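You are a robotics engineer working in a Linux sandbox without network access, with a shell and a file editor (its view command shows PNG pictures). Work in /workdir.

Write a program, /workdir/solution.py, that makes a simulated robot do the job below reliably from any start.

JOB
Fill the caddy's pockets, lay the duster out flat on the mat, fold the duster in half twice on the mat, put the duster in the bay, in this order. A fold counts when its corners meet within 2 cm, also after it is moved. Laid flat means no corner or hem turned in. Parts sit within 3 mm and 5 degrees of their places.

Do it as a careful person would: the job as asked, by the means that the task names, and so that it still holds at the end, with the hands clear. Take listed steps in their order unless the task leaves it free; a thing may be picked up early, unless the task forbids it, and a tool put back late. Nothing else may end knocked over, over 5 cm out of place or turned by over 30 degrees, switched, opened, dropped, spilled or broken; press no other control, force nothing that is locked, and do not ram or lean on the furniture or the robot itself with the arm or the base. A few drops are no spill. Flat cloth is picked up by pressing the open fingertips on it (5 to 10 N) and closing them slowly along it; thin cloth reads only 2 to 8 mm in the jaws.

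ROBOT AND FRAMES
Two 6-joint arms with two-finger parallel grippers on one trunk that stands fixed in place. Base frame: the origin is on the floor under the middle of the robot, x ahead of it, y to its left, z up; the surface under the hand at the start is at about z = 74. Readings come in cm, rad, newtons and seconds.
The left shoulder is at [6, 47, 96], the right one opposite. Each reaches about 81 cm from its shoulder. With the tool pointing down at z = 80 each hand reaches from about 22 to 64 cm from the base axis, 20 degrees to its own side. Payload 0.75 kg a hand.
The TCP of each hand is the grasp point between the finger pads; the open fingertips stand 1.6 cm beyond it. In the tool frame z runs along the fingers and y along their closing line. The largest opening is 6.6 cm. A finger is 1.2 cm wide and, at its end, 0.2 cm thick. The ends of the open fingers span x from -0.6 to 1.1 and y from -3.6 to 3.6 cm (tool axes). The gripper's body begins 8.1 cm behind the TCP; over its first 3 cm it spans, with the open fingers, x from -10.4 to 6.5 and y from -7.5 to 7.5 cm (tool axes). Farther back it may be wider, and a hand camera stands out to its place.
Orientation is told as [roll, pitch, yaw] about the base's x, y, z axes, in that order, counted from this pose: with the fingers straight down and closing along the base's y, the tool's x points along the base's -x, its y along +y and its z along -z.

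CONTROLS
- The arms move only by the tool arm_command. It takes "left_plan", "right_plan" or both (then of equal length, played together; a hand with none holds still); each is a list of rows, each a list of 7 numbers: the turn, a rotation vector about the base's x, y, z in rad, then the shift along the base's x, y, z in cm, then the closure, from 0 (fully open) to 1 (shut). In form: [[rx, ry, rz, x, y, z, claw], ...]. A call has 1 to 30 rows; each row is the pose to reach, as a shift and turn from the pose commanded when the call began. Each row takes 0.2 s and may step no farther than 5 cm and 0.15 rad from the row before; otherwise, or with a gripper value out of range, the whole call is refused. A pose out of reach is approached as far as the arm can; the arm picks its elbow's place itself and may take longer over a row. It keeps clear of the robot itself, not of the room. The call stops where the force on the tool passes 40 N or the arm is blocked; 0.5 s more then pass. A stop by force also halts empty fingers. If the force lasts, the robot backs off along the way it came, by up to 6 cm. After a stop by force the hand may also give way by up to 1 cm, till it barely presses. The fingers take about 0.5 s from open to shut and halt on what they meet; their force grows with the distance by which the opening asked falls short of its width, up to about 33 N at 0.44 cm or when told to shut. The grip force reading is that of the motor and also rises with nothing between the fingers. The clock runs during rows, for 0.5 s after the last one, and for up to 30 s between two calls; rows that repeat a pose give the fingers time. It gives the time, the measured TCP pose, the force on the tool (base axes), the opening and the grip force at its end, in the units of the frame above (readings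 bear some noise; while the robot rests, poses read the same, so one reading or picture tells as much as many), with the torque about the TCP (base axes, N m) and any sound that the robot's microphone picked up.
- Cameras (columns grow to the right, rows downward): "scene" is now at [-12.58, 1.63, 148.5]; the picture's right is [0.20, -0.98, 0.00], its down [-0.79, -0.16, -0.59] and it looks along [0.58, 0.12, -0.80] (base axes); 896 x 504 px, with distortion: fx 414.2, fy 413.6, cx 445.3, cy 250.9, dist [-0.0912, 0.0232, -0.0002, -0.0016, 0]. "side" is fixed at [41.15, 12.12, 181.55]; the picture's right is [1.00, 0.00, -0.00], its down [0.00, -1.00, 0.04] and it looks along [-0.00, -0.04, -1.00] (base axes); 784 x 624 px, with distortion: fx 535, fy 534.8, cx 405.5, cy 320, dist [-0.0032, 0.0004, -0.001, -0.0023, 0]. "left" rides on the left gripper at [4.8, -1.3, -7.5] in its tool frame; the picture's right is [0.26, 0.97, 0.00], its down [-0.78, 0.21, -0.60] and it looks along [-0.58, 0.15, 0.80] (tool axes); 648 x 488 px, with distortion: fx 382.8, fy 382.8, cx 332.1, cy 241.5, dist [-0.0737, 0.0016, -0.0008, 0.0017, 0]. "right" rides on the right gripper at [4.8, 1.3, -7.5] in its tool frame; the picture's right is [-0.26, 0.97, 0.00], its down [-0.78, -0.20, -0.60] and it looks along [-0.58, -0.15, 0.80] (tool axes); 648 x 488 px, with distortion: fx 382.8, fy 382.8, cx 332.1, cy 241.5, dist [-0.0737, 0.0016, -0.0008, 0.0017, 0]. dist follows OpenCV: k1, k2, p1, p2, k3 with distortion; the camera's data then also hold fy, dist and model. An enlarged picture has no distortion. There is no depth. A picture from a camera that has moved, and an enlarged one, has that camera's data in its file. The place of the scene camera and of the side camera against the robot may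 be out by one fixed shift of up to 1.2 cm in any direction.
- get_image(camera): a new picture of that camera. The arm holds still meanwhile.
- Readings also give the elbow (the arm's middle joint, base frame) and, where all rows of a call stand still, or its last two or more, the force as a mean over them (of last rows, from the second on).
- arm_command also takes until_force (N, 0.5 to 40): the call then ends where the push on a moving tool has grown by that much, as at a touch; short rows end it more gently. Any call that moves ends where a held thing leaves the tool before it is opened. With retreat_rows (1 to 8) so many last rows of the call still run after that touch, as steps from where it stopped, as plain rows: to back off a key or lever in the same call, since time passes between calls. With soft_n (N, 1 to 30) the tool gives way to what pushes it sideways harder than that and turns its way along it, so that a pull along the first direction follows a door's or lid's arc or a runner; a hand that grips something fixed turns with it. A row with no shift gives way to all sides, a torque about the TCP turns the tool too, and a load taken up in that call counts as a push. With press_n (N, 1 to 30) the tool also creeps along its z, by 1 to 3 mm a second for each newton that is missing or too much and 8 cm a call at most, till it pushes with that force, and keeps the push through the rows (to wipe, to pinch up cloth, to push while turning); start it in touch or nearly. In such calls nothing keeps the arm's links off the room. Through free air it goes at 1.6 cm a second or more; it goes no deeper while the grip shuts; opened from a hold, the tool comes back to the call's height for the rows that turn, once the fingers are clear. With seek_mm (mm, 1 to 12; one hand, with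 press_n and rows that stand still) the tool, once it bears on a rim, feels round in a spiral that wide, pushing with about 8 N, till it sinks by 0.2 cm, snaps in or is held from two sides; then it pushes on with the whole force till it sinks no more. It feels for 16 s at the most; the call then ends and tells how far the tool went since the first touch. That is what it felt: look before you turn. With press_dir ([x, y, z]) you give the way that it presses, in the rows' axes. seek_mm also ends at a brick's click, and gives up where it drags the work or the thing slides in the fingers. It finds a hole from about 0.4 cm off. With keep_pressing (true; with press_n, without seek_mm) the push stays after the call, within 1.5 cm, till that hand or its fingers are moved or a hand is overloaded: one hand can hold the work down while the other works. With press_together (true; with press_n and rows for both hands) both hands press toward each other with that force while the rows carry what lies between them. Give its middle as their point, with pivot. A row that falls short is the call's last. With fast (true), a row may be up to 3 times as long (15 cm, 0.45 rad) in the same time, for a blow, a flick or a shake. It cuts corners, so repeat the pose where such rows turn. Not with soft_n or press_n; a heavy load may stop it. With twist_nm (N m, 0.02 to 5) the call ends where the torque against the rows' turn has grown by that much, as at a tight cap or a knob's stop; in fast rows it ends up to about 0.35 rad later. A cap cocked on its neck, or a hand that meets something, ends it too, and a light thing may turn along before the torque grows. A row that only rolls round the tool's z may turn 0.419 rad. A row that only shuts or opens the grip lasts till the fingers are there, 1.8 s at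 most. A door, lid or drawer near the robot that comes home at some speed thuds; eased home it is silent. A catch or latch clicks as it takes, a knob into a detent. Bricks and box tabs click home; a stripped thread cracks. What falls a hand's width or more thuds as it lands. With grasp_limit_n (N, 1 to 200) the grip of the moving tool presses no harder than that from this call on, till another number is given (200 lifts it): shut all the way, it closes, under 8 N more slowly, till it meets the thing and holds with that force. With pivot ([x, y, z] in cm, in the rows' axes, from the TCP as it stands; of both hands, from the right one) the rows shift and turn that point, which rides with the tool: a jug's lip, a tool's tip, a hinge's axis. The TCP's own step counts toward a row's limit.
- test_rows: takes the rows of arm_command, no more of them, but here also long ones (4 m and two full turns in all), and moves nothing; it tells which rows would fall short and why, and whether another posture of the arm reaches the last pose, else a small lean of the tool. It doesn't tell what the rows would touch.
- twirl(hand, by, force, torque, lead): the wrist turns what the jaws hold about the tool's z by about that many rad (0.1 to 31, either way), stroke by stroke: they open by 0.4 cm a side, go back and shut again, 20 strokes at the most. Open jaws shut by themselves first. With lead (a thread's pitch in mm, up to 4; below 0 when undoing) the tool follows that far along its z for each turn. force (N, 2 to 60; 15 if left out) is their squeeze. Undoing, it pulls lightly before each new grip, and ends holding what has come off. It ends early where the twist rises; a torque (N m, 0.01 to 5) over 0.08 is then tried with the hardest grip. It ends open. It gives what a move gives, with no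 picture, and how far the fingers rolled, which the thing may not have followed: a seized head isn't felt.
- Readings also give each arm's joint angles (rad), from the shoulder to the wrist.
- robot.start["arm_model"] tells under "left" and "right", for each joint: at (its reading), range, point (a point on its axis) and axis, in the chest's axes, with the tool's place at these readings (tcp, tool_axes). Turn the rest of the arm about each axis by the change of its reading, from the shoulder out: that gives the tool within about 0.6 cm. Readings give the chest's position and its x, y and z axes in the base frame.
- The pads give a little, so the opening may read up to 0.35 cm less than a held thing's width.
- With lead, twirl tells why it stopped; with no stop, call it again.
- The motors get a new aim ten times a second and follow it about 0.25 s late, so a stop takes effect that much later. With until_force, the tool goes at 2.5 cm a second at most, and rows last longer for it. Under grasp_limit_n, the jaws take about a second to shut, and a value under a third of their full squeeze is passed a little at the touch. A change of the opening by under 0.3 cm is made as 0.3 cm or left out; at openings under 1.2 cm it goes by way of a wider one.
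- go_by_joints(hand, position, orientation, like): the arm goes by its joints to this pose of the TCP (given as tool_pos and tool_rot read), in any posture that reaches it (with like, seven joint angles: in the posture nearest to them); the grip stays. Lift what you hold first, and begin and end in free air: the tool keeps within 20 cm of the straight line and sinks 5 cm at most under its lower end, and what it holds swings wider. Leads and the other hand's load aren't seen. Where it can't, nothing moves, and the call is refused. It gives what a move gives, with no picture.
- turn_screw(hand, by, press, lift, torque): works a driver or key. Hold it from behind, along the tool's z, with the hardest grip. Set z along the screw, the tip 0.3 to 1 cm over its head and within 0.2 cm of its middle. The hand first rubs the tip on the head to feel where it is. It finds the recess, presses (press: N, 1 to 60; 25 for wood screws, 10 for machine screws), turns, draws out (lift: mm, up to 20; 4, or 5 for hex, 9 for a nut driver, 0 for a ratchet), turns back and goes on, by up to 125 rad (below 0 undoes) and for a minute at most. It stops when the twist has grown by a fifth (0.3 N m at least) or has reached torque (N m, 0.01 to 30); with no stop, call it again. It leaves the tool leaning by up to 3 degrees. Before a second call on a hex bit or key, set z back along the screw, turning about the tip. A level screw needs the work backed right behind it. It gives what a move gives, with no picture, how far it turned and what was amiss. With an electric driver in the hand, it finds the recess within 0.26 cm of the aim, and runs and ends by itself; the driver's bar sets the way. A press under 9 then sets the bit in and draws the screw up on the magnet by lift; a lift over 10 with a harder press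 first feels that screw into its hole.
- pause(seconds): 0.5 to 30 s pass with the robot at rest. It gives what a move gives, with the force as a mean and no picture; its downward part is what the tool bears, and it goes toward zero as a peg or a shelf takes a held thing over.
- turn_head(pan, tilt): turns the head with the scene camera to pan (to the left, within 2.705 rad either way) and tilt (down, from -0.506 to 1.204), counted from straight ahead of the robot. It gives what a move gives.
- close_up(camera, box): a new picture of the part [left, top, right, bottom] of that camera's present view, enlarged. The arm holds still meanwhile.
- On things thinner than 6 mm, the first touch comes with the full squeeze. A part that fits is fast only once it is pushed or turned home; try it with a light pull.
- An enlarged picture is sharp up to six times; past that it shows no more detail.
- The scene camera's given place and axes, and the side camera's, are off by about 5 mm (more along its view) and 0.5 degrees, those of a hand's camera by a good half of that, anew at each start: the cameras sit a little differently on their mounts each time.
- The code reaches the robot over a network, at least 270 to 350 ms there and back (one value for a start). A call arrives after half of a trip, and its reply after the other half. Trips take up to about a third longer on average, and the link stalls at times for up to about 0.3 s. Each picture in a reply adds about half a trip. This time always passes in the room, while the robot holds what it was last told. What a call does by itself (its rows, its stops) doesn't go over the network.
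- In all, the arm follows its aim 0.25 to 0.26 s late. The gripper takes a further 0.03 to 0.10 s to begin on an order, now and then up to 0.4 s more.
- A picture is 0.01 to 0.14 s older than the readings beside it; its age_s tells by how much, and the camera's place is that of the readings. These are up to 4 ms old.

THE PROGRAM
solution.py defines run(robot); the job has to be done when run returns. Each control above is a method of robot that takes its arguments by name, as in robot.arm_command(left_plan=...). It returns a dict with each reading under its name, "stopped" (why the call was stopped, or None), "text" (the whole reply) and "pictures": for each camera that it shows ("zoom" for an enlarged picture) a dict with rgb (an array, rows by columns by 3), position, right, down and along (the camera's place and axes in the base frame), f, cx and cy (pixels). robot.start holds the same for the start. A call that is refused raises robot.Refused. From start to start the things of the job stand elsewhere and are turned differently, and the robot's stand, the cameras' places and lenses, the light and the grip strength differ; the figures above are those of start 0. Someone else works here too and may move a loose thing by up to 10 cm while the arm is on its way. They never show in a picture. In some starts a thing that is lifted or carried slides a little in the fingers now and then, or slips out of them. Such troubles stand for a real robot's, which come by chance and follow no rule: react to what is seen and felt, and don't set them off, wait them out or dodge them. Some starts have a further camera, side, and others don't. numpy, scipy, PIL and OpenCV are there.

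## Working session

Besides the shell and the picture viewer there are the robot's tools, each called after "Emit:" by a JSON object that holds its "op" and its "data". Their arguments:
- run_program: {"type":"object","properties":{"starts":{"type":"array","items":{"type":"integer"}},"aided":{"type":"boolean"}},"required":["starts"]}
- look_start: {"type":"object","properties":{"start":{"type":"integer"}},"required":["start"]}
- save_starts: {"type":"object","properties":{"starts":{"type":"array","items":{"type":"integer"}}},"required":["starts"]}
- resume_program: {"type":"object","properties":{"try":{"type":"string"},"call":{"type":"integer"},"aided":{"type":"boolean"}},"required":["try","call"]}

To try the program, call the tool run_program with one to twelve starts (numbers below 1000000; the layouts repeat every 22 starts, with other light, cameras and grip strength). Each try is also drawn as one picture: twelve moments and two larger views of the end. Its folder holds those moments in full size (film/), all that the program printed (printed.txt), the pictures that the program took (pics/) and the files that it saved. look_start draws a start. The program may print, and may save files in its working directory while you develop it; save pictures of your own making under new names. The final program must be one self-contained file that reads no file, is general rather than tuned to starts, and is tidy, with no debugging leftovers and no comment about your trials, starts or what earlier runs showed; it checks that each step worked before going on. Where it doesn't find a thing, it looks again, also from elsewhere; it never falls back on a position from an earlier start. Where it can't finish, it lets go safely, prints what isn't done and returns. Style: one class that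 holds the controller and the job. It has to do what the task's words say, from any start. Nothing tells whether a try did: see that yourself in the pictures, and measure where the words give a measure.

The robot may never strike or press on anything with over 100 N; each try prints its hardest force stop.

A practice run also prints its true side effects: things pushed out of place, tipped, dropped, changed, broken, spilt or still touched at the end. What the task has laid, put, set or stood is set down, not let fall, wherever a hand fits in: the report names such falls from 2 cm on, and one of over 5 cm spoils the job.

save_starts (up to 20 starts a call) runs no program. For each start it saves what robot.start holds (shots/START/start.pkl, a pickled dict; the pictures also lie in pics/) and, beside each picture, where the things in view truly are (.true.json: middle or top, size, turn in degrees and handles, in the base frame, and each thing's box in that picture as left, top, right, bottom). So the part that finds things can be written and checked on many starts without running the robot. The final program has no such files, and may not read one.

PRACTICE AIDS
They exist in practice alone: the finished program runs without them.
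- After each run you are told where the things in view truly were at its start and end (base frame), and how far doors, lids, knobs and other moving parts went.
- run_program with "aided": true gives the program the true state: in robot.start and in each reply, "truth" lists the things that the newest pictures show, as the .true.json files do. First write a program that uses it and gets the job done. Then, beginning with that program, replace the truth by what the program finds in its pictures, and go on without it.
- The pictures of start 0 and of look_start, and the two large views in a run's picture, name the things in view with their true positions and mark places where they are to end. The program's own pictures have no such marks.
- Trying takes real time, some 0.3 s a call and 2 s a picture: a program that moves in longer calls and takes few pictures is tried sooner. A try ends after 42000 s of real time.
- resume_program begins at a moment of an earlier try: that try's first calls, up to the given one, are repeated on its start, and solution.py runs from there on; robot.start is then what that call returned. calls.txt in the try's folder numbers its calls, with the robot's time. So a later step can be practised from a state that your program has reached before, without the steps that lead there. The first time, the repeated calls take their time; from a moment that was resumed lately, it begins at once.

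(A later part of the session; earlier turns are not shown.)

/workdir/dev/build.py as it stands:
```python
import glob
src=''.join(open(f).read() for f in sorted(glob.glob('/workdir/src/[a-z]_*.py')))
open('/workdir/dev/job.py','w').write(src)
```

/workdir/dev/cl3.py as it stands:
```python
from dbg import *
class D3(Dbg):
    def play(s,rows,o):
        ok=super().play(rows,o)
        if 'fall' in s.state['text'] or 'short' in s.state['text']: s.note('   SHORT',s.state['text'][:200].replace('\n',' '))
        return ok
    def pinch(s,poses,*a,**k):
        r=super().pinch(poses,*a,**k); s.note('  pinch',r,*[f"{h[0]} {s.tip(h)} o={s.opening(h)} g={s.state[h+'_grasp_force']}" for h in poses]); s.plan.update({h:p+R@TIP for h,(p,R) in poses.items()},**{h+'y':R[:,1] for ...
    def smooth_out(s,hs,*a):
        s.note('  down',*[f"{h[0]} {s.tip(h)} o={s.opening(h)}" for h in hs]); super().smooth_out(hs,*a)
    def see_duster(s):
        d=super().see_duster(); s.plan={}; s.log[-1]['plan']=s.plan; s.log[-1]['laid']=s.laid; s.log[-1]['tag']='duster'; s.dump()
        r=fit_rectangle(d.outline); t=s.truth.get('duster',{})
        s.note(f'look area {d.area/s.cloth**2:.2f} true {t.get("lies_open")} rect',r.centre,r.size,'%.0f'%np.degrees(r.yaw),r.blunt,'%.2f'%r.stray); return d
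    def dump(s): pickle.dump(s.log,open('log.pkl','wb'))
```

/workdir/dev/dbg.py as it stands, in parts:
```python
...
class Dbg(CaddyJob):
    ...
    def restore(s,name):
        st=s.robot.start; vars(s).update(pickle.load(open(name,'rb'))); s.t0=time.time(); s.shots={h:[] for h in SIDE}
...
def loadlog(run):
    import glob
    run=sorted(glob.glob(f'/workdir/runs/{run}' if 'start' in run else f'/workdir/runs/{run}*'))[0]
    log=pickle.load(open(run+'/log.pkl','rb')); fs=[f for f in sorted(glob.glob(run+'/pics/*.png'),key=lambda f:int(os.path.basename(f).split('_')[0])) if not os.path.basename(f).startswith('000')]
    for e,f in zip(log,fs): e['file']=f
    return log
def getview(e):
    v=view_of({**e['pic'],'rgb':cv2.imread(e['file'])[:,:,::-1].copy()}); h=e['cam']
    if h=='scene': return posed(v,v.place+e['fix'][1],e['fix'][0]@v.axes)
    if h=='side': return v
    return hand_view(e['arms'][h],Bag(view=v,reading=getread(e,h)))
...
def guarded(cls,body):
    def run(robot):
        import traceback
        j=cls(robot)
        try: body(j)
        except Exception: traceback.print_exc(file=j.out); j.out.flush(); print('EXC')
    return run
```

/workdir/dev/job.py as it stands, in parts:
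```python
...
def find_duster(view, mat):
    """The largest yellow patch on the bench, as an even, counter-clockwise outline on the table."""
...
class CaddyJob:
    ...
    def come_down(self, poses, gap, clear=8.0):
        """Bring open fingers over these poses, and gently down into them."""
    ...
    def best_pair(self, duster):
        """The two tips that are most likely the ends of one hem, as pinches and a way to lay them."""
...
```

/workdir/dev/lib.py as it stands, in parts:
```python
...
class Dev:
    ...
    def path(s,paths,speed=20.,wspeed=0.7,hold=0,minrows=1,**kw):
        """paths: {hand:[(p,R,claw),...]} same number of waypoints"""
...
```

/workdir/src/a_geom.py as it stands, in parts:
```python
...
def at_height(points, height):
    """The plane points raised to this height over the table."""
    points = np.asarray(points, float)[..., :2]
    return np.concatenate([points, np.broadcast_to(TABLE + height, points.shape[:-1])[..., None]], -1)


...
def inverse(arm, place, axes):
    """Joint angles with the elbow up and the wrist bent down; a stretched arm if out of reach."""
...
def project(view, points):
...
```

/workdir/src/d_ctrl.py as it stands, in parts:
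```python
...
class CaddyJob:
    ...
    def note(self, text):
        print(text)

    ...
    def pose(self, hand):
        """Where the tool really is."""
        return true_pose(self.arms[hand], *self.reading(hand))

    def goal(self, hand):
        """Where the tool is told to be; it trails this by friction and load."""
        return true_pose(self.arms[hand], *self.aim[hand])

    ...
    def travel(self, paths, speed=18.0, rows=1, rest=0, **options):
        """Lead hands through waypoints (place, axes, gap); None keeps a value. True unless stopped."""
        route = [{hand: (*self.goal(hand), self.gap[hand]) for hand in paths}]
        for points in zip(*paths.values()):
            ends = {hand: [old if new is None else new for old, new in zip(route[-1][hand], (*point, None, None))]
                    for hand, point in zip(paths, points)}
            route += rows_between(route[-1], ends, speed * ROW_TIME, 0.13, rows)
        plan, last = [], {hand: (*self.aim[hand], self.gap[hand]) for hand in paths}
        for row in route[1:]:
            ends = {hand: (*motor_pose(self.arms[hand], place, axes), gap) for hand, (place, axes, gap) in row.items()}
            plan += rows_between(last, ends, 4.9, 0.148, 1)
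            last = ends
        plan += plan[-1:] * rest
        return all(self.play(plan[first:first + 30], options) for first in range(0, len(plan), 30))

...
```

Emit:
{"op": "run_program", "data": {"starts": [0,3,7,14,9,11], "aided": true}}

```text
start 0: the program ran to its end; ended at 85 s after 45 calls; force stops 0; side effects: sk cloth is still touched; picture: runs/020_start0/film.png
truly, at the start (base frame, cm): lens cleaner bottle middle [36.2, -11.3, 78.8], turned 108.0 degrees; pocket line tester middle [55.9, -7.0, 77.4], turned 114.0 degrees; pocket torch middle [64.8, -9.5, 77.8], turned 106.0 degrees; fuse case middle [49.5, -1.9, 75.8], turned -173.0 degrees; spare lock relay middle [32.9, -1.9, 75.9], turned -49.0 degrees; spare push switch middle [61.8, -1.7, 75.8], turned -48.0 degrees; small screw pot middle [48.3, -7.9, 76.0], turned -175.0 degrees; duster middle [52.2, 37.5, 75.8], its own corners [[54.3, 45.8, 74.1], [52.8, 37.3, 74.1], [42.3, 27.7, 74.1], [60.6, 35.2, 74.1]], 27% lying open; mat top [49.6, 19.0, 74.0], turned -90.0 degrees; bay top [55.6, -27.5, 74.4], turned -90.0 degrees; service caddy middle [48.8, -27.5, 75.2], turned -90.0 degrees
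truly, at the end (base frame, cm): lens cleaner bottle middle [36.2, -11.3, 78.8], turned 108.0 degrees; pocket line tester middle [55.9, -7.0, 77.4], turned 114.0 degrees; pocket torch middle [64.8, -9.5, 77.8], turned 106.0 degrees; fuse case middle [49.5, -1.9, 75.8], turned -173.0 degrees; spare lock relay middle [32.9, -1.9, 75.9], turned -49.0 degrees; spare push switch middle [61.8, -1.7, 75.8], turned -48.0 degrees; small screw pot middle [48.3, -7.9, 76.0], turned -175.0 degrees; duster middle [51.7, 36.7, 75.9], its own corners [[54.3, 45.9, 74.1], [52.5, 37.1, 74.1], [42.5, 29.2, 75.2], [60.4, 34.6, 74.1]], 27% lying open; mat top [49.6, 19.0, 74.0], turned -90.0 degrees; bay top [55.6, -27.5, 74.4], turned -90.0 degrees; service caddy middle [48.8, -27.5, 75.2], turned -90.0 degrees
EXC

start 3: the program ran to its end; ended at 222 s after 90 calls; force stops 1, the hardest at 41 N; side effects: none; picture: runs/020_start3/film.png
truly, at the start (base frame, cm): lens cleaner bottle middle [57.7, -6.5, 78.8], turned 148.0 degrees; pocket line tester middle [34.4, -17.9, 77.4], turned 72.0 degrees; pocket torch middle [58.2, -14.6, 77.8], turned 102.0 degrees; fuse case middle [32.9, -11.2, 75.8], turned -15.0 degrees; spare lock relay middle [40.9, -9.8, 75.9], turned -101.0 degrees; spare push switch middle [65.4, -13.9, 75.8], turned -63.0 degrees; small screw pot middle [45.6, -17.2, 76.0], turned 21.0 degrees; duster middle [52.7, 37.3, 76.1], its own corners [[55.0, 45.1, 74.1], [53.0, 38.5, 74.1], [44.2, 28.7, 74.1], [57.8, 33.1, 76.4]], 24% lying open; mat top [49.6, 14.0, 74.0], turned -90.0 degrees; bay top [55.6, -32.5, 74.4], turned -90.0 degrees
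truly, at the end (base frame, cm): lens cleaner bottle middle [64.7, -9.2, 75.6], turned -89.0 degrees; pocket line tester middle [34.4, -17.9, 77.4], turned 72.0 degrees; pocket torch middle [58.2, -14.8, 77.8], turned 101.0 degrees; fuse case middle [32.9, -11.2, 75.8], turned -15.0 degrees; spare lock relay middle [40.9, -9.8, 75.9], turned -101.0 degrees; spare push switch middle [65.4, -13.9, 75.8], turned -63.0 degrees; small screw pot middle [45.6, -17.2, 76.0], turned 21.0 degrees; duster middle [56.0, 11.9, 74.8], its own corners [[60.2, 0.0, 74.3], [59.9, -5.9, 74.1], [38.9, 14.5, 74.1], [59.7, 26.2, 74.1]], 58% lying open; mat top [49.6, 14.0, 74.0], turned -90.0 degrees; bay top [55.6, -32.5, 74.4], turned -90.0 degrees; service caddy middle [48.8, -32.5, 75.2], turned -90.0 degrees

start 7: the program ran to its end; ended at 193 s after 90 calls; force stops 0; side effects: none; picture: runs/020_start7/film.png
truly, at the start (base frame, cm): lens cleaner bottle middle [59.5, -10.6, 78.8], turned -138.0 degrees; pocket line tester middle [46.4, -14.8, 77.4], turned -9.0 degrees; pocket torch middle [38.8, -22.0, 77.8], turned -135.0 degrees; fuse case middle [52.8, -12.8, 75.8], turned 86.0 degrees; spare lock relay middle [37.9, -13.3, 75.9], turned 66.0 degrees; spare push switch middle [64.7, -23.0, 75.8], turned -119.0 degrees; small screw pot middle [51.3, -21.6, 76.1], turned -89.0 degrees; duster middle [53.2, 27.9, 76.1], its own corners [[57.1, 35.8, 74.1], [55.0, 26.6, 74.1], [46.3, 16.5, 74.1], [56.5, 23.4, 74.1]], 22% lying open; mat top [49.6, 9.0, 74.0], turned -90.0 degrees; bay top [55.6, -37.5, 74.4], turned -90.0 degrees
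truly, at the end (base frame, cm): lens cleaner bottle middle [65.6, -12.2, 75.6], turned -105.0 degrees; pocket line tester middle [46.4, -14.8, 77.4], turned -9.0 degrees; pocket torch middle [38.8, -22.0, 77.8], turned -135.0 degrees; fuse case middle [52.8, -12.8, 75.8], turned 86.0 degrees; spare lock relay middle [37.9, -13.3, 75.9], turned 66.0 degrees; spare push switch middle [64.7, -23.0, 75.8], turned -119.0 degrees; small screw pot middle [51.3, -21.6, 76.1], turned -89.0 degrees; duster middle [52.8, 7.5, 74.3], its own corners [[40.2, 23.0, 74.6], [63.0, 18.0, 74.1], [64.8, -7.1, 74.1], [38.8, -6.2, 74.1]], 82% lying open; mat top [49.6, 9.0, 74.0], turned -90.0 degrees; bay top [55.6, -37.5, 74.4], turned -90.0 degrees; service caddy middle [48.8, -37.5, 75.2], turned -90.0 degrees

start 14: the program ran to its end; ended at 133 s after 56 calls; force stops 0; side effects: sk cloth is still touched; picture: runs/020_start14/film.png
truly, at the start (base frame, cm): lens cleaner bottle middle [22.9, -17.9, 78.8], turned 139.0 degrees; pocket line tester middle [35.0, -18.8, 77.4], turned 17.0 degrees; pocket torch middle [52.2, -17.6, 77.8], turned 60.0 degrees; fuse case middle [26.5, -24.2, 75.8], turned 11.0 degrees; spare lock relay middle [56.8, -26.5, 75.9], turned 84.0 degrees; spare push switch middle [44.8, -15.5, 75.8], turned -152.0 degrees; small screw pot middle [35.6, -26.9, 76.1], turned -70.0 degrees; duster middle [43.9, 25.0, 75.7], its own corners [[46.9, 32.7, 74.1], [45.3, 23.6, 74.1], [36.9, 13.8, 74.1], [46.8, 16.6, 75.0]], 20% lying open; mat top [39.6, 4.0, 74.0], turned -90.0 degrees; bay top [45.6, -42.5, 74.4], turned -90.0 degrees; service caddy middle [38.8, -42.5, 75.2], turned -90.0 degrees; leaflet middle [71.9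, -21.0, 87.3], turned -97.0 degrees
truly, at the end (base frame, cm): lens cleaner bottle middle [22.9, -17.9, 78.8], turned 139.0 degrees; pocket line tester middle [35.0, -18.8, 77.4], turned 17.0 degrees; pocket torch middle [52.2, -17.6, 77.8], turned 60.0 degrees; fuse case middle [26.5, -24.2, 75.8], turned 11.0 degrees; spare lock relay middle [56.8, -26.5, 75.9], turned 84.0 degrees; spare push switch middle [44.8, -15.5, 75.8], turned -152.0 degrees; small screw pot middle [35.6, -26.9, 76.1], turned -70.0 degrees; duster middle [36.8, 11.3, 75.3], its own corners [[35.5, 1.9, 74.1], [39.0, -1.5, 75.5], [40.2, 13.9, 74.7], [41.1, 15.0, 74.1]], 28% lying open; mat top [39.6, 4.0, 74.0], turned -90.0 degrees; bay top [45.6, -42.5, 74.4], turned -90.0 degrees; leaflet middle [71.9, -21.0, 87.3], turned -97.0 degrees; service caddy middle [38.8, -42.5, 75.2], turned -90.0 degrees
EXC

start 9: the program ran to its end; ended at 100 s after 50 calls; force stops 0; side effects: none; picture: runs/020_start9/film.png
truly, at the start (base frame, cm): lens cleaner bottle middle [56.5, -36.7, 78.8], turned 165.0 degrees; pocket line tester middle [27.2, -33.4, 77.4], turned 69.0 degrees; pocket torch middle [35.5, -31.1, 77.8], turned 45.0 degrees; fuse case middle [42.3, -34.2, 75.8], turned 6.0 degrees; spare lock relay middle [41.6, -25.8, 75.9], turned 62.0 degrees; spare push switch middle [48.1, -28.5, 75.8], turned -164.0 degrees; small screw pot middle [50.2, -36.2, 76.0], turned -158.0 degrees; duster middle [39.4, 13.9, 75.5], its own corners [[44.1, 20.2, 74.1], [40.2, 14.9, 74.1], [29.0, 5.1, 74.1], [29.5, 14.5, 74.1]], 28% lying open; mat top [39.6, -6.0, 74.0], turned -90.0 degrees; bay top [45.6, -52.5, 74.4], turned -90.0 degrees; service caddy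 middle [38.8, -52.5, 75.2], turned -90.0 degrees; leaflet middle [74.3, -35.7, 87.3], turned -87.0 degrees
truly, at the end (base frame, cm): lens cleaner bottle middle [56.5, -36.7, 78.8], turned 165.0 degrees; pocket line tester middle [27.2, -33.4, 77.4], turned 69.0 degrees; pocket torch middle [35.5, -31.1, 77.8], turned 45.0 degrees; fuse case middle [42.3, -34.2, 75.8], turned 6.0 degrees; spare lock relay middle [41.6, -25.8, 75.9], turned 62.0 degrees; spare push switch middle [48.1, -28.5, 75.8], turned -164.0 degrees; small screw pot middle [50.2, -36.2, 76.0], turned -158.0 degrees; duster middle [40.2, 5.1, 74.8], its own corners [[27.9, 5.4, 74.5], [49.4, -10.9, 74.3], [34.0, -3.8, 75.0], [32.5, 19.7, 74.1]], 53% lying open; mat top [39.6, -6.0, 74.0], turned -90.0 degrees; bay top [45.6, -52.5, 74.4], turned -90.0 degrees; service caddy middle [38.8, -52.5, 75.2], turned -90.0 degrees; leaflet middle [74.3, -35.7, 87.3], turned -87.0 degrees

start 11: the program ran to its end; ended at 177 s after 61 calls; force stops 0; side effects: none; picture: runs/020_start11/film.png
truly, at the start (base frame, cm): lens cleaner bottle middle [52.9, -33.0, 78.8], turned -82.0 degrees; pocket line tester middle [62.5, -37.3, 77.4], turned 138.0 degrees; pocket torch middle [45.5, -42.7, 77.8], turned -114.0 degrees; fuse case middle [38.9, -41.5, 75.8], turned -76.0 degrees; spare lock relay middle [36.7, -32.0, 75.9], turned -160.0 degrees; spare push switch middle [51.2, -42.2, 75.8], turned -40.0 degrees; small screw pot middle [28.0, -35.2, 76.0], turned -100.0 degrees; duster middle [40.7, 12.4, 75.7], its own corners [[41.3, 20.7, 74.1], [41.4, 12.7, 74.1], [39.2, -1.1, 74.1], [45.5, 12.8, 78.3]], 23% lying open; mat top [44.6, -11.0, 74.0], turned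 -90.0 degrees; bay top [50.6, -57.5, 74.4], turned -90.0 degrees; service caddy middle [43.8, -57.5, 75.2], turned -90.0 degrees
truly, at the end (base frame, cm): lens cleaner bottle middle [52.9, -33.0, 78.8], turned -80.0 degrees; pocket line tester middle [62.5, -37.3, 77.4], turned 138.0 degrees; pocket torch middle [45.5, -42.7, 77.8], turned -114.0 degrees; fuse case middle [38.9, -41.5, 75.8], turned -76.0 degrees; spare lock relay middle [36.7, -32.0, 75.9], turned -160.0 degrees; spare push switch middle [51.2, -42.2, 75.8], turned -40.0 degrees; small screw pot middle [28.0, -35.2, 76.0], turned -100.0 degrees; duster middle [40.1, -5.1, 74.5], its own corners [[25.6, -16.4, 74.1], [54.3, -16.0, 74.3], [55.1, 0.1, 75.4], [39.3, 2.6, 75.4]], 65% lying open; mat top [44.6, -11.0, 74.0], turned -90.0 degrees; bay top [50.6, -57.5, 74.4], turned -90.0 degrees; service caddy middle [43.8, -57.5, 75.2], turned -90.0 degrees
```

```bash
cd /workdir; python3 dev/states.py last 6; for r in runs/020*; do echo == $r; grep -v saved $r/log.txt | cut -c1-170 | grep -v look | tail -n +1; done
```

```text
== runs/020_start0
[21|p10|t32|r74] right True 8 0.14 [-0.67  0.01 -0.05 -0.75  0.64  2.15] [ 0.44 -0.09 -0.06 -0.09 -0.08  0.17] [-0.05 -0.1   0.05]
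[38|p18|t64|r137] left True 8 0.40 [ 0.34 -0.21 -0.11  1.63 -0.88 -5.52] [ 1.37 -0.07 -0.15 -0.35 -0.04  0.07] [ 0.12 -0.05  0.09]
[40|p19|t68|r146] single left
Traceback (most recent call last):
  File "/workdir/dev/dbg.py", line 80, in run
    try: body(j)
         ~~~~^^^
  File "solution.py", line 10, in body
    else: h,g=j.best_single(d); j.note('single',h); j.trail(h,g)
                                                    ~~~~~~~^^^^^
  File "/workdir/dev/job.py", line 858, in trail
    if not self.pinch({hand: grip.pose}):
           ~~~~~~~~~~^^^^^^^^^^^^^^^^^^^
  File "/workdir/dev/cl3.py", line 8, in pinch
    r=super().pinch(poses,*a,**k); s.note('  pinch',r,*[f"{h[0]} {s.tip(h)} o={s.opening(h)} g={s.state[h+'_grasp_force']}" for h in poses]); s.plan.update({h:p+R@TIP for
  File "/workdir/dev/job.py", line 745, in pinch
    return self.take_up(poses)
           ~~~~~~~~~~~~^^^^^^^
  File "/workdir/dev/job.py", line 737, in take_up
    self.travel({hand: [(low[hand] + 0.3 * UP,), (), (None, None, 1.3), (None, None, 0.0), self.goal(hand)]
    ~~~~~~~~~~~^^^^^^^^^^^^^^^^^^^^^^^^^^^^^^^^^^^^^^^^^^^^^^^^^^^^^^^^^^^^^^^^^^^^^^^^^^^^^^^^^^^^^^^^^^^^
  File "/workdir/dev/job.py", line 512, in travel
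    route += rows_between(route[-1], ends, speed * ROW_TIME, 0.13, rows)
             ~~~~~~~~~~~~^^^^^^^^^^^^^^^^^^^^^^^^^^^^^^^^^^^^^^^^^^^^^^^
  File "/workdir/dev/job.py", line 148, in rows_between
    legs = {hand: (np.asarray(ends[hand][0]) - place, turn_of(ends[hand][1] @ axes.T), ends[hand][2] - gap)
                                                                                       ~~~~~~~~~~^^^
IndexError: list index out of range
== runs/020_start11
[3|p1|t5|r11] single left
[8|p1|t23|r97]   pinch True l [40.88  1.82 75.03] o=0.51 g=33.0
[9|p1|t27|r119]    SHORT t: 26.8 left_tool_pos: [40.65, -16.14, 115.3] left_tool_rot: [-0.037, -1.141, -1.074] left_wrist_force: [-2.3, 3.6, -2.2] left_torque: [-0.09, -0
[10|p1|t31|r146]   down l [37.79 18.11 76.34] o=0.48
[14|p2|t38|r183] pair 2.30 1.0 {'left': array([34.88, 22.27]), 'right': array([44.19, -1.51])}
[19|p2|t55|r264]   pinch False l [34.58 20.45 75.95] o=0.22 g=32.8 r [41.4  -0.14 75.23] o=0.0 g=21.4
[22|p3|t62|r285] pair 2.70 1.0 {'left': array([37.52, 22.95]), 'right': array([45.29, -1.07])}
[27|p3|t82|r377]   pinch True l [35.75 21.28 75.6 ] o=0.26 g=33.2 r [41.63 -0.35 74.84] o=0.22 g=33.1
[34|p3|t93|r457] spread way 1.0 width 33.0
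[35|p3|t98|r492]   down l [55.34  9.5  76.28] o=0.26 r [ 55.26 -22.09  76.87] o=0.19
[39|p4|t105|r539] pair 2.32 -1.0 {'left': array([45.96, -4.04]), 'right': array([ 43.36, -20.57])}
[44|p4|t128|r661]   pinch False l [47.97 -5.02 75.07] o=0.0 g=25.8 r [ 46.1  -19.24  76.06] o=0.26 g=33.1
[47|p5|t135|r688] pair 2.17 -1.0 {'left': array([46.2 , -3.87]), 'right': array([ 42.05, -20.18])}
[52|p5|t155|r833]   pinch True l [47.74 -5.11 74.72] o=0.19 g=32.8 r [ 44.82 -18.79  76.  ] o=0.22 g=32.5
[56|p5|t163|r908] spread way -1.0 width 18.2
[57|p5|t168|r956]   down l [29.78  2.46 78.52] o=0.19 r [ 30.12 -15.09  76.97] o=0.22
== runs/020_start14
[21|p10|t37|r81] right True 8 0.23 [ 0.68  0.09  0.11 -2.13 -1.67  1.46] [ 1.13 -0.08  0.02  0.2   0.13 -0.19] [ 0.06 -0.07  0.02]
[38|p18|t68|r147] left True 8 0.42 [-0.75  0.22 -0.16  1.83  0.65 -1.44] [ 1.78 -0.2   0.07  0.55 -0.37 -0.75] [-0.15  0.04  0.05]
[40|p19|t74|r159] single left
[45|p19|t88|r242]   pinch True l [41.13 15.94 75.57] o=0.14 g=32.9
[47|p19|t97|r295]   down l [37.53 23.29 76.27] o=0.14
[51|p20|t104|r324] pair 2.56 1.0 {'left': array([38.72, 24.86]), 'right': array([43.01, -2.52])}
Traceback (most recent call last):
  File "/workdir/dev/dbg.py", line 80, in run
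    try: body(j)
         ~~~~^^^
  File "solution.py", line 9, in body
    if p: j.note('pair %.2f'%p.merit,p.way,p.spots); j.spread(p.grips,p.way)
                                                     ~~~~~~~~^^^^^^^^^^^^^^^
  File "/workdir/dev/job.py", line 844, in spread
    if not self.pinch({hand: grip.pose for hand, grip in grips.items()}):
           ~~~~~~~~~~^^^^^^^^^^^^^^^^^^^^^^^^^^^^^^^^^^^^^^^^^^^^^^^^^^^
  File "/workdir/dev/cl3.py", line 8, in pinch
    r=super().pinch(poses,*a,**k); s.note('  pinch',r,*[f"{h[0]} {s.tip(h)} o={s.opening(h)} g={s.state[h+'_grasp_force']}" for h in poses]); s.plan.update({h:p+R@TIP for
  File "/workdir/dev/job.py", line 745, in pinch
    return self.take_up(poses)
           ~~~~~~~~~~~~^^^^^^^
  File "/workdir/dev/job.py", line 737, in take_up
    self.travel({hand: [(low[hand] + 0.3 * UP,), (), (None, None, 1.3), (None, None, 0.0), self.goal(hand)]
    ~~~~~~~~~~~^^^^^^^^^^^^^^^^^^^^^^^^^^^^^^^^^^^^^^^^^^^^^^^^^^^^^^^^^^^^^^^^^^^^^^^^^^^^^^^^^^^^^^^^^^^^
  File "/workdir/dev/job.py", line 512, in travel
    route += rows_between(route[-1], ends, speed * ROW_TIME, 0.13, rows)
             ~~~~~~~~~~~~^^^^^^^^^^^^^^^^^^^^^^^^^^^^^^^^^^^^^^^^^^^^^^^
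  File "/workdir/dev/job.py", line 148, in rows_between
    legs = {hand: (np.asarray(ends[hand][0]) - place, turn_of(ends[hand][1] @ axes.T), ends[hand][2] - gap)
                                                                                       ~~~~~~~~~~^^^
IndexError: list index out of range
== runs/020_start3
[21|p10|t35|r76] right True 8 0.47 [ 1.21 -0.07  0.09 -2.63  3.79  2.99] [ 2.58  0.58  0.02 -0.02 -0.24 -0.16] [ 0.08 -0.09  0.08]
[38|p18|t69|r142] left True 8 0.29 [-0.84 -0.15  0.    0.94 -0.82  1.37] [ 0.12  0.38 -0.03 -0.63 -0.02  0.1 ] [ 0.02  0.19 -0.01]
[40|p19|t73|r150] single left
[45|p19|t85|r217]   pinch True l [48.14 29.37 75.72] o=0.22 g=27.2
[47|p19|t95|r288]   down l [41.65 34.34 76.32] o=0.19
[51|p20|t102|r327] pair 2.21 1.0 {'left': array([49.58, 31.21]), 'right': array([37.57,  7.  ])}
[56|p20|t118|r419]   pinch True l [45.55 32.09 75.62] o=0.22 g=27.3 r [41.09 12.22 74.84] o=0.26 g=27.3
[61|p20|t127|r483] spread way 1.0 width 26.5
[62|p20|t133|r523]    SHORT t: 132.8 left_tool_pos: [58.51, 24.6, 77.8] left_tool_rot: [-0.037, -0.293, -1.623] left_wrist_force: [-7.2, 0.9, 1.3] left_torque: [-0.1, -0.
[62|p20|t133|r523]   down l [59.18 25.2  76.35] o=0.22 r [59.17  0.06 78.78] o=0.22
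[63|p20|t134|r534]    SHORT t: 134.3 left_tool_pos: [58.63, 24.85, 76.52] left_tool_rot: [-0.035, -0.29, -1.619] left_wrist_force: [-1.9, 0.0, 1.8] left_torque: [-0.02, 0
[66|p21|t142|r564] pair 2.71 -1.0 {'left': array([60.61, 27.47]), 'right': array([39.69, 12.35])}
[68|p21|t150|r581]    STOPPED stopped in row 8 (right hand): the force on the tool passed its limit at 41 N (the readings are from after the stop); the commanded pose is 
[71|p21|t159|r645]   pinch False l [59.48 25.01 74.74] o=0.19 g=26.2 r [42.62 11.38 74.64] o=0.0 g=21.1
[74|p22|t167|r670] pair 1.83 1.0 {'left': array([61.18, 24.59]), 'right': array([61.45, -5.39])}
[79|p22|t187|r825]   pinch False l [57.5  24.77 75.29] o=0.22 g=27.4 r [59.97 -2.87 74.85] o=0.0 g=21.2
[82|p23|t194|r847] pair 1.54 1.0 {'left': array([58.82, 29.14]), 'right': array([61.54, -5.05])}
[87|p23|t214|r977]   pinch False l [55.87 27.96 75.08] o=0.19 g=27.1 r [59.29 -2.97 75.12] o=0.0 g=21.6
== runs/020_start7
[21|p10|t33|r76] right True 8 0.26 [ 0.24 -0.33  0.04 -1.68 -0.85 -1.1 ] [ 0.45 -0.65 -0.25  0.29  0.22 -0.01] [-0.12 -0.11 -0.05]
[38|p18|t65|r139] left True 8 0.53 [ 1.48  0.4  -0.49 -3.63 -0.89 -2.27] [ 0.85 -1.   -0.01 -0.04  0.42 -0.1 ] [-0.15  0.13  0.01]
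[40|p19|t69|r147] single left
[45|p19|t82|r189]   pinch False l [58.52 35.59 74.7 ] o=0.0 g=24.1
[48|p20|t87|r208] single left
[53|p20|t100|r252]   pinch False l [58.25 35.04 74.64] o=0.0 g=21.8
[56|p21|t105|r269] single left
[61|p21|t119|r325]   pinch False l [48.95 18.42 75.19] o=0.0 g=23.8
[64|p22|t125|r341] single left
[69|p22|t138|r402]   pinch True l [57.42 35.21 74.88] o=0.17 g=29.9
[71|p22|t148|r450]   down l [42.   27.65 76.86] o=0.17
[75|p23|t155|r482] pair 2.99 1.0 {'left': array([55.83, 12.13]), 'right': array([41.06, -4.61])}
[79|p23|t168|r537]    STOPPED stopped in row 10 (left hand): the held thing left the tool; the commanded pose is now the measured one
[80|p23|t170|r549]   pinch True l [52.74 14.09 75.43] o=0.2 g=30.2 r [39.12 -1.94 76.18] o=0.34 g=19.6
[85|p23|t179|r617] spread way 1.0 width 27.1
[86|p23|t184|r652]   down l [61.04 18.77 76.74] o=0.2 r [61.73 -6.77 77.05] o=0.23
== runs/020_start9
[3|p1|t5|r10] single left
[8|p1|t22|r88]   pinch True l [32.31 15.08 75.91] o=0.25 g=16.9
[10|p1|t32|r140]   down l [35.7  18.27 75.78] o=0.25
[14|p2|t38|r174] pair 2.38 1.0 {'left': array([36.48, 22.25]), 'right': array([54.57, -3.61])}
[15|p2|t43|r182]    SHORT t: 43.4 left_tool_pos: [33.97, 27.9, 88.52] left_tool_rot: [-0.023, -0.211, -0.761] left_wrist_force: [-3.0, 1.7, 0.4] left_torque: [0.04, 0.07,
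[16|p2|t45|r186]    SHORT t: 44.9 left_tool_pos: [34.2, 27.31, 87.98] left_tool_rot: [-0.017, -0.222, -0.777] left_wrist_force: [-2.5, 2.2, 2.1] left_torque: [-0.01, 0.11
[17|p2|t46|r188]    SHORT t: 45.9 left_tool_pos: [34.29, 26.82, 87.2] left_tool_rot: [-0.014, -0.225, -0.79] left_wrist_force: [-1.2, 1.5, 1.5] left_torque: [0.04, 0.03, 
[19|p2|t50|r195]   pinch False l [34.22 26.88 86.57] o=0.0 g=25.1 r [ 45.99 -16.76  85.99] o=0.0 g=24.7
[21|p2|t54|r201]    SHORT t: 54.2 left_tool_pos: [33.08, 34.84, 96.73] left_tool_rot: [-0.037, -0.161, -0.552] left_wrist_force: [3.5, -2.2, 0.1] left_torque: [-0.08, -0.
[22|p3|t54|r204] pair 2.41 1.0 {'left': array([36.43, 22.24]), 'right': array([54.61, -3.6 ])}
[23|p3|t56|r206]    SHORT t: 56.3 left_tool_pos: [33.1, 33.69, 96.42] left_tool_rot: [-0.033, -0.18, -0.586] left_wrist_force: [-0.2, 0.3, 1.4] left_torque: [0.07, 0.08, 
[24|p3|t57|r208]    SHORT t: 57.3 left_tool_pos: [33.18, 32.96, 95.65] left_tool_rot: [-0.035, -0.178, -0.605] left_wrist_force: [0.1, 0.2, 1.8] left_torque: [0.02, 0.11,
[25|p3|t58|r211]    SHORT t: 58.3 left_tool_pos: [33.3, 32.51, 94.82] left_tool_rot: [-0.033, -0.19, -0.613] left_wrist_force: [0.4, -0.5, 1.6] left_torque: [0.08, 0.04, 
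[27|p3|t64|r221]   pinch False l [32.77 32.49 92.96] o=0.0 g=25.3 r [ 44.66 -23.09  93.52] o=0.0 g=24.9
[29|p3|t68|r227]    SHORT t: 68.0 left_tool_pos: [32.5, 39.8, 102.21] left_tool_rot: [-0.051, -0.115, -0.384] left_wrist_force: [3.6, -0.3, -0.1] left_torque: [-0.07, -0.
[30|p4|t68|r230] pair 2.49 1.0 {'left': array([36.68, 22.25]), 'right': array([54.61, -3.6 ])}
[31|p4|t70|r232]    SHORT t: 69.9 left_tool_pos: [32.6, 38.58, 101.75] left_tool_rot: [-0.049, -0.136, -0.436] left_wrist_force: [0.1, 0.1, 1.8] left_torque: [0.07, 0.13,
[32|p4|t71|r235]    SHORT t: 71.4 left_tool_pos: [32.7, 37.87, 100.93] left_tool_rot: [-0.047, -0.138, -0.47] left_wrist_force: [0.8, -0.7, 1.4] left_torque: [0.04, 0.14,
[34|p4|t74|r240]    SHORT t: 73.8 left_tool_pos: [32.98, 36.8, 99.32] left_tool_rot: [-0.05, -0.154, -0.52] left_wrist_force: [-0.1, 0.6, 2.2] left_torque: [0.07, 0.05, -
[36|p4|t76|r244]    SHORT t: 76.0 left_tool_pos: [32.73, 36.75, 98.77] left_tool_rot: [-0.045, -0.15, -0.559] left_wrist_force: [1.7, -0.1, 1.9] left_torque: [0.04, 0.08,
[37|p4|t78|r247]   pinch False l [32.42 36.61 99.44] o=0.0 g=23.9 r [ 44.28 -26.51 102.45] o=0.0 g=22.0
[39|p4|t82|r255]    SHORT t: 82.1 left_tool_pos: [32.85, 41.09, 107.98] left_tool_rot: [-0.045, -0.187, -0.815] left_wrist_force: [3.8, -0.5, 1.2] left_torque: [0.01, -0.
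[40|p5|t82|r257] pair 2.42 1.0 {'left': array([36.45, 22.25]), 'right': array([54.56, -3.64])}
[41|p5|t84|r260]    SHORT t: 84.2 left_tool_pos: [32.92, 39.66, 107.55] left_tool_rot: [-0.037, -0.206, -0.858] left_wrist_force: [-1.2, -0.1, 1.8] left_torque: [0.12, 0.
[42|p5|t86|r263]    SHORT t: 85.7 left_tool_pos: [32.91, 39.03, 106.67] left_tool_rot: [-0.035, -0.208, -0.859] left_wrist_force: [0.7, 0.4, 2.2] left_torque: [-0.05, 0.1
[43|p5|t87|r266]    SHORT t: 87.0 left_tool_pos: [33.19, 38.12, 104.99] left_tool_rot: [-0.035, -0.213, -0.867] left_wrist_force: [0.4, 0.2, 2.3] left_torque: [0.03, 0.1,
[44|p5|t88|r268]    SHORT t: 88.2 left_tool_pos: [32.77, 38.05, 103.68] left_tool_rot: [-0.042, -0.203, -0.867] left_wrist_force: [3.1, -1.0, 1.5] left_torque: [-0.05, 0.
[45|p5|t90|r270]    SHORT t: 89.5 left_tool_pos: [32.45, 38.13, 103.33] left_tool_rot: [-0.037, -0.204, -0.876] left_wrist_force: [2.8, 0.2, 2.5] left_torque: [-0.02, 0.1
[47|p5|t95|r280]   pinch False l [ 32.1   37.93 102.2 ] o=0.0 g=25.0 r [ 42.67 -31.06 106.8 ] o=0.0 g=24.9
[49|p5|t99|r287]    SHORT t: 99.4 left_tool_pos: [32.34, 43.94, 110.19] left_tool_rot: [-0.061, -0.173, -0.742] left_wrist_force: [2.9, 0.5, 1.1] left_torque: [0.04, -0.1
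```

View /workdir/v/s.png

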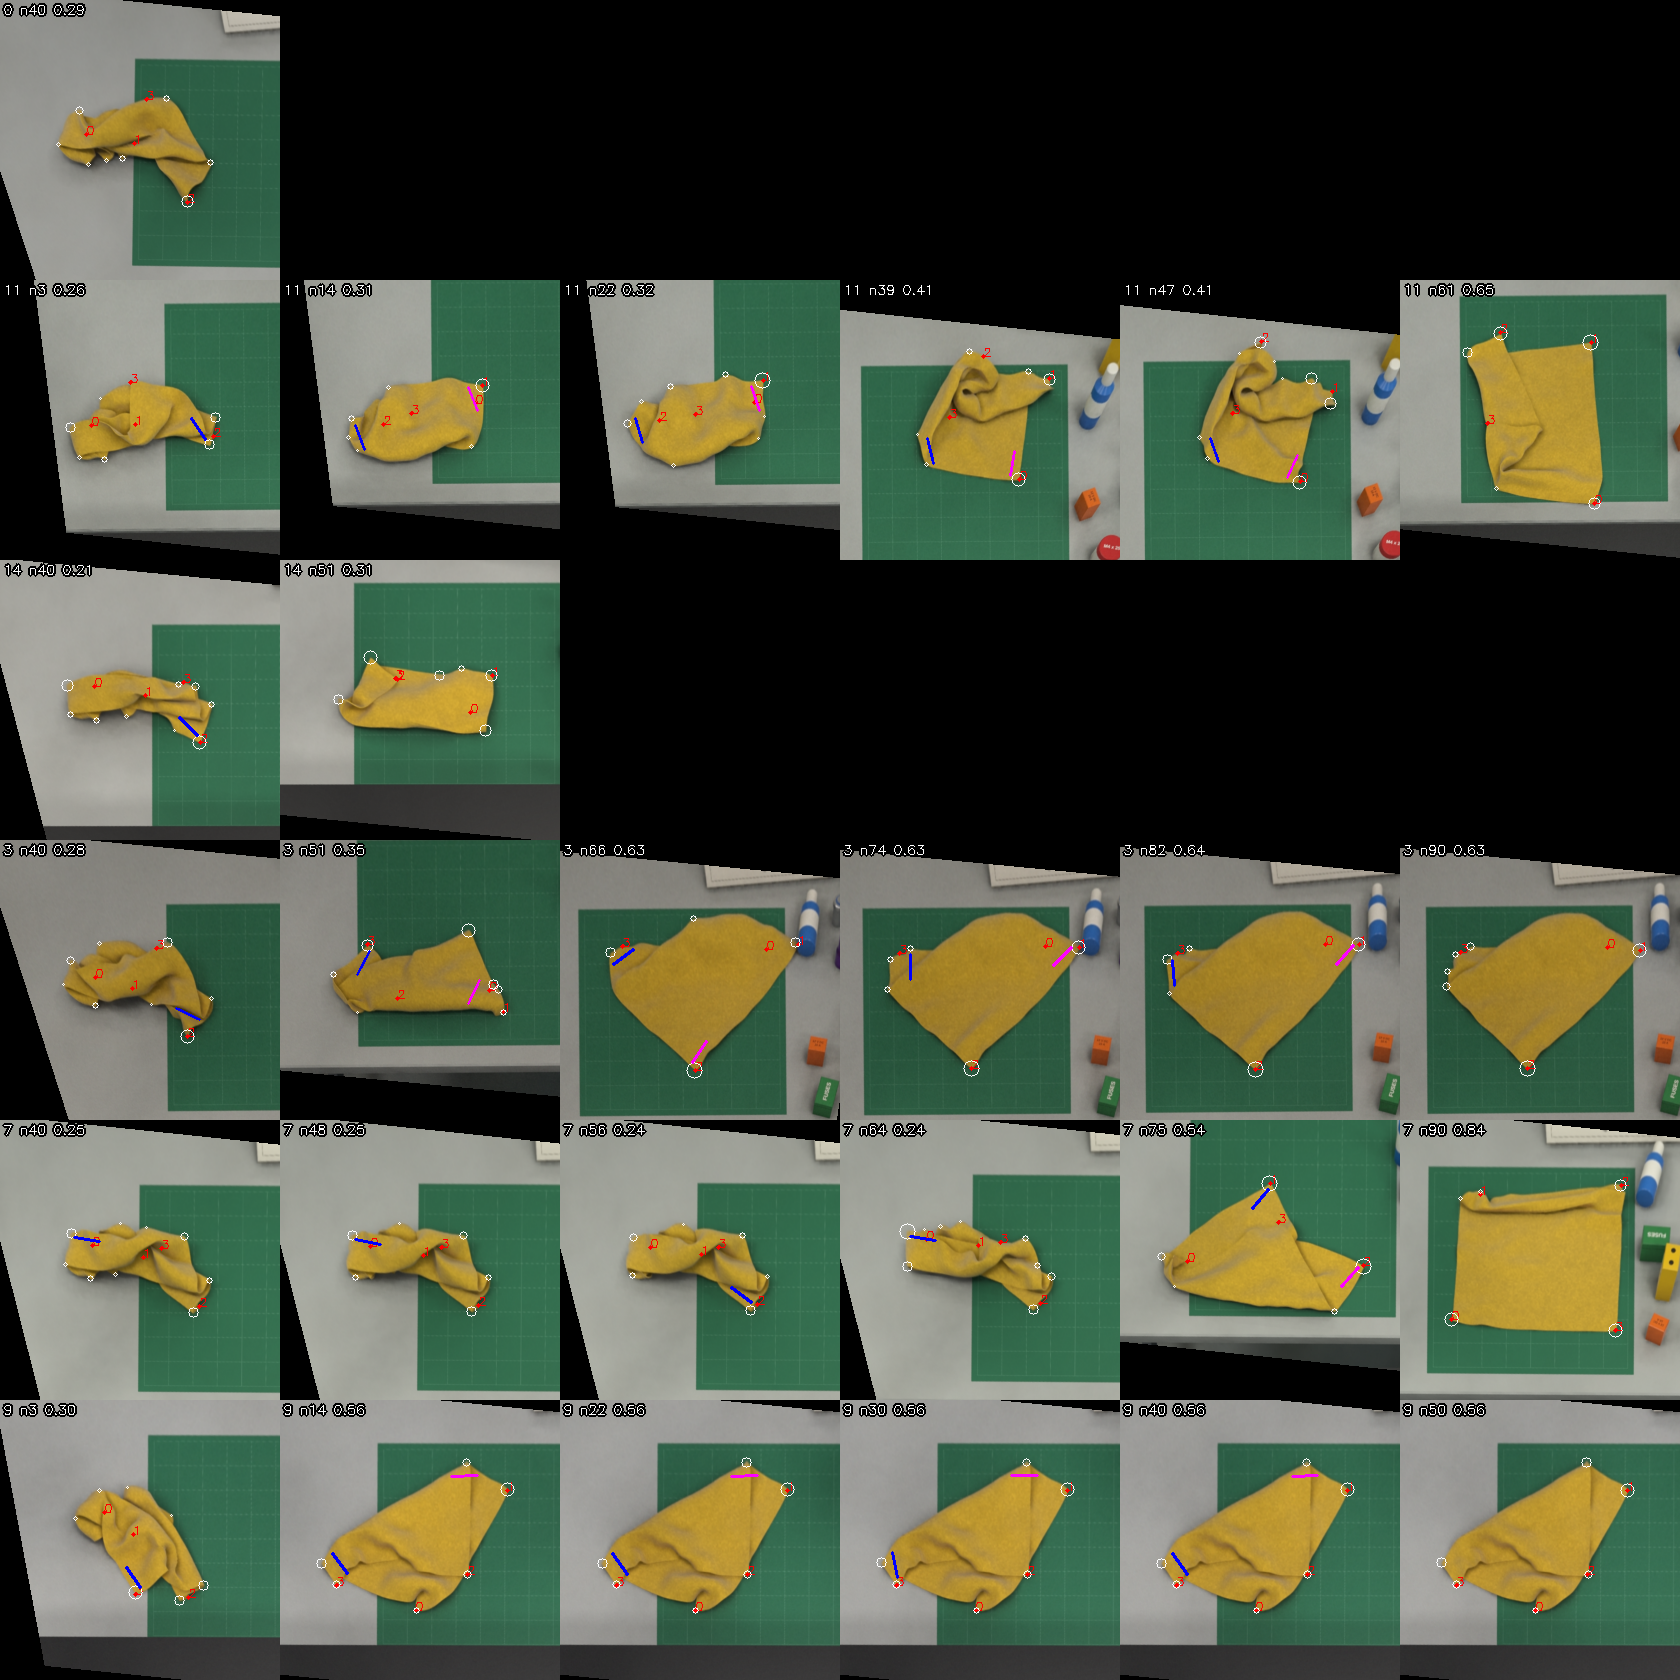

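```bash
cd /workdir; sed -i 's/(\*point, None, None))/(*point, None, None, None))/' src/d_ctrl.py; python3 - <<'E'
s=open('/workdir/dev/cl3.py').read()
s=s.replace("s.state['text'][:200].replace('\\n',' ')","' | '.join(l for l in s.state['text'].split('\\n') if 'short' in l or 'fall' in l)[:400]")
open('/workdir/dev/cl3.py','w').write(s)
E
python3 dev/build.py; cat > solution.py <<'E'
import sys; sys.path.insert(0,'/workdir/dev')
from cl3 import *
def body(j):
    j.restore('/workdir/runs/020_start9/s1.pkl'); d=j.see_duster(); p=j.best_pair(d)
    for h,g in p.grips.items(): j.note(h,g.yaw,g.pose[0],inverse(j.arms[h],*g.pose),j.state[h+'_joint angles'],j.goal(h)[0])
    j.come_down({h:g.pose for h,g in p.grips.items()},4.5); j.note(j.state['text'])
run=guarded(D3,body)
E
```

```text
(no output)
```

Emit:
{"op": "resume_program", "data": {"try": "020_start9", "call": 14, "aided": true}}

```text
start 9: the program ran to its end; ended at 46 s after 4 calls; force stops 0; side effects: none; picture: runs/021_start9/film.png
truly, at the start (base frame, cm): lens cleaner bottle middle [56.5, -36.7, 78.8], turned 165.0 degrees; pocket line tester middle [27.2, -33.4, 77.4], turned 69.0 degrees; pocket torch middle [35.5, -31.1, 77.8], turned 45.0 degrees; fuse case middle [42.3, -34.2, 75.8], turned 6.0 degrees; spare lock relay middle [41.6, -25.8, 75.9], turned 62.0 degrees; spare push switch middle [48.1, -28.5, 75.8], turned -164.0 degrees; small screw pot middle [50.2, -36.2, 76.0], turned -158.0 degrees; duster middle [39.4, 13.9, 75.5], its own corners [[44.1, 20.2, 74.1], [40.2, 14.9, 74.1], [29.0, 5.1, 74.1], [29.5, 14.5, 74.1]], 28% lying open; mat top [39.6, -6.0, 74.0], turned -90.0 degrees; bay top [45.6, -52.5, 74.4], turned -90.0 degrees; service caddy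 middle [38.8, -52.5, 75.2], turned -90.0 degrees; leaflet middle [74.3, -35.7, 87.3], turned -87.0 degrees
truly, at the end (base frame, cm): lens cleaner bottle middle [56.5, -36.7, 78.8], turned 165.0 degrees; pocket line tester middle [27.2, -33.4, 77.4], turned 69.0 degrees; pocket torch middle [35.5, -31.1, 77.8], turned 45.0 degrees; fuse case middle [42.3, -34.2, 75.8], turned 6.0 degrees; spare lock relay middle [41.6, -25.8, 75.9], turned 62.0 degrees; spare push switch middle [48.1, -28.5, 75.8], turned -164.0 degrees; small screw pot middle [50.2, -36.2, 76.0], turned -158.0 degrees; duster middle [40.2, 5.1, 74.8], its own corners [[27.9, 5.4, 74.5], [49.4, -10.9, 74.3], [34.0, -3.8, 75.0], [32.5, 19.7, 74.1]], 53% lying open; mat top [39.6, -6.0, 74.0], turned -90.0 degrees; bay top [45.6, -52.5, 74.4], turned -90.0 degrees; leaflet middle [74.3, -35.7, 87.3], turned -87.0 degrees; service caddy middle [38.8, -52.5, 75.2], turned -90.0 degrees
```

```bash
cd /workdir; cat runs/021*/log.txt | cut -c1-600; grep STOPPED runs/020_start3/log.txt
```

```text
[15|p1|t38|r2] look area 0.56 true 0.53 rect [40.34  4.31] [16.67 31.2 ] 31 [2.77 8.58 8.44 1.48] 4.37
[15|p1|t38|r2] left -1.364374083104694 [36.24 20.02 75.97] [ 0.64  0.48  2.06  0.45  0.43 -1.12] [-0.253, -0.361, 0.0, 2.086, -0.002, 1.428, -0.29] [ 30.01  52.99 102.01]
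[15|p1|t38|r2] right 3.177218570485099 [51.23 -3.23 75.67] [ 0.87  1.07  0.89 -0.41  0.92 -2.1 ] [-0.246, -0.356, 0.0, 2.066, 0.007, 1.436, -0.248] [ 30.45 -52.26 102.04]
[16|p1|t44|r9]    SHORT right hand out of reach, approached as far as the arm can: row 19 (row 19: joint 6 at its end (1 is at the shoulder); short by 1.7 cm and 0.105 rad)
[17|p1|t45|r13]    SHORT right hand out of reach, approached as far as the arm can: row 1 (row 1: joint 6 at its end (1 is at the shoulder); short by 0.9 cm and 0.052 rad)
[18|p1|t46|r15]    SHORT right hand out of reach, approached as far as the arm can: row 1 (row 1: joint 6 at its end (1 is at the shoulder); short by 0.6 cm and 0.035 rad)
[18|p1|t46|r15] t: 46.3
left_tool_pos: [34.31, 27.53, 87.27]
left_tool_rot: [-0.026, -0.225, -1.098]
left_wrist_force: [-0.2, 0.7, 1.3]
left_torque: [0.01, -0.01, -0.01]
left_opening: 4.49
left_grasp_force: 0.1
left_joint angles: [0.52, 0.052, 0.0, 2.199, 0.218, 0.726, -0.735]
left_elbow: [12.51, 43.31, 125.6]
right_tool_pos: [45.26, -16.82, 88.21]
right_tool_rot: [0.251, 0.302, -2.138]
right_wrist_force: [-3.8, -3.1, -0.4]
right_torque: [0.05, -0.09, 0.03]
right_opening: 4.49
right_grasp_force: 0.1
right_joint angles: [0.719, 0.375, 0.0, 1.721, -0.246, 0.702, 3.056]
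right_elbow: [18.39, -36.1, 121.69]
right hand out of reach, approached as far as the arm can: row 1 (row 1: joint 6 at its end (1 is at the shoulder); short by 0.6 cm and 0.035 rad)
left joints allow a turn about the tool's z of: [2.269, -3.665]
right joints allow a turn about the tool's z of: [0.0, -6.109]
chest position: [0.01, -0.01, 96.01]
chest axes: [[1.0, 0.0, 0.0], [0.0, 1.0, 0.0], [0.0, 0.0, 1.0]]
head pan, tilt: [-0.099, 0.902]
[68|p21|t150|r581]    STOPPED stopped in row 8 (right hand): the force on the tool passed its limit at 41 N (the readings are from after the stop); the commanded pose is now the measured one
```

```bash
cd /workdir; cat > dev/t11.py <<'E'
import sys; sys.path.insert(0,'/workdir/dev')
from states import *
ims=[]
for run,n in (('020_start9',14),('020_start3',66),('020_start7',75),('020_start11',61)):
    e=[e for e in loadlog(run) if e['n']==n][0]; v=getview(e); print(v.rgb.shape,v.focal); d=find_duster(v,e['mat'])
    px=project(v,at_height(d.outline,0.)); lo=np.maximum(px.min(0).astype(int)-15,0); hi=px.max(0).astype(int)+15
    im=v.rgb[lo[1]:hi[1],lo[0]:hi[0],::-1]; print(im.shape); s=min(780/im.shape[1],520/im.shape[0]); im=cv2.resize(im,None,fx=s,fy=s,interpolation=cv2.INTER_CUBIC)
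    c=np.zeros((520,780,3),np.uint8); c[:im.shape[0],:im.shape[1]]=im[:520,:780]; ims.append(c)
cv2.imwrite('/workdir/v/s.png',np.vstack([np.hstack(ims[:2]),np.hstack(ims[2:])]))
E
python3 dev/t11.py
```

```text
(506, 896, 3) [1026.2 1026.2]
(285, 403, 3)
(506, 896, 3) [1141. 1141.]
(288, 412, 3)
(506, 896, 3) [1162.5 1162.5]
(255, 495, 3)
(506, 896, 3) [1130.1 1130.1]
(319, 350, 3)
```

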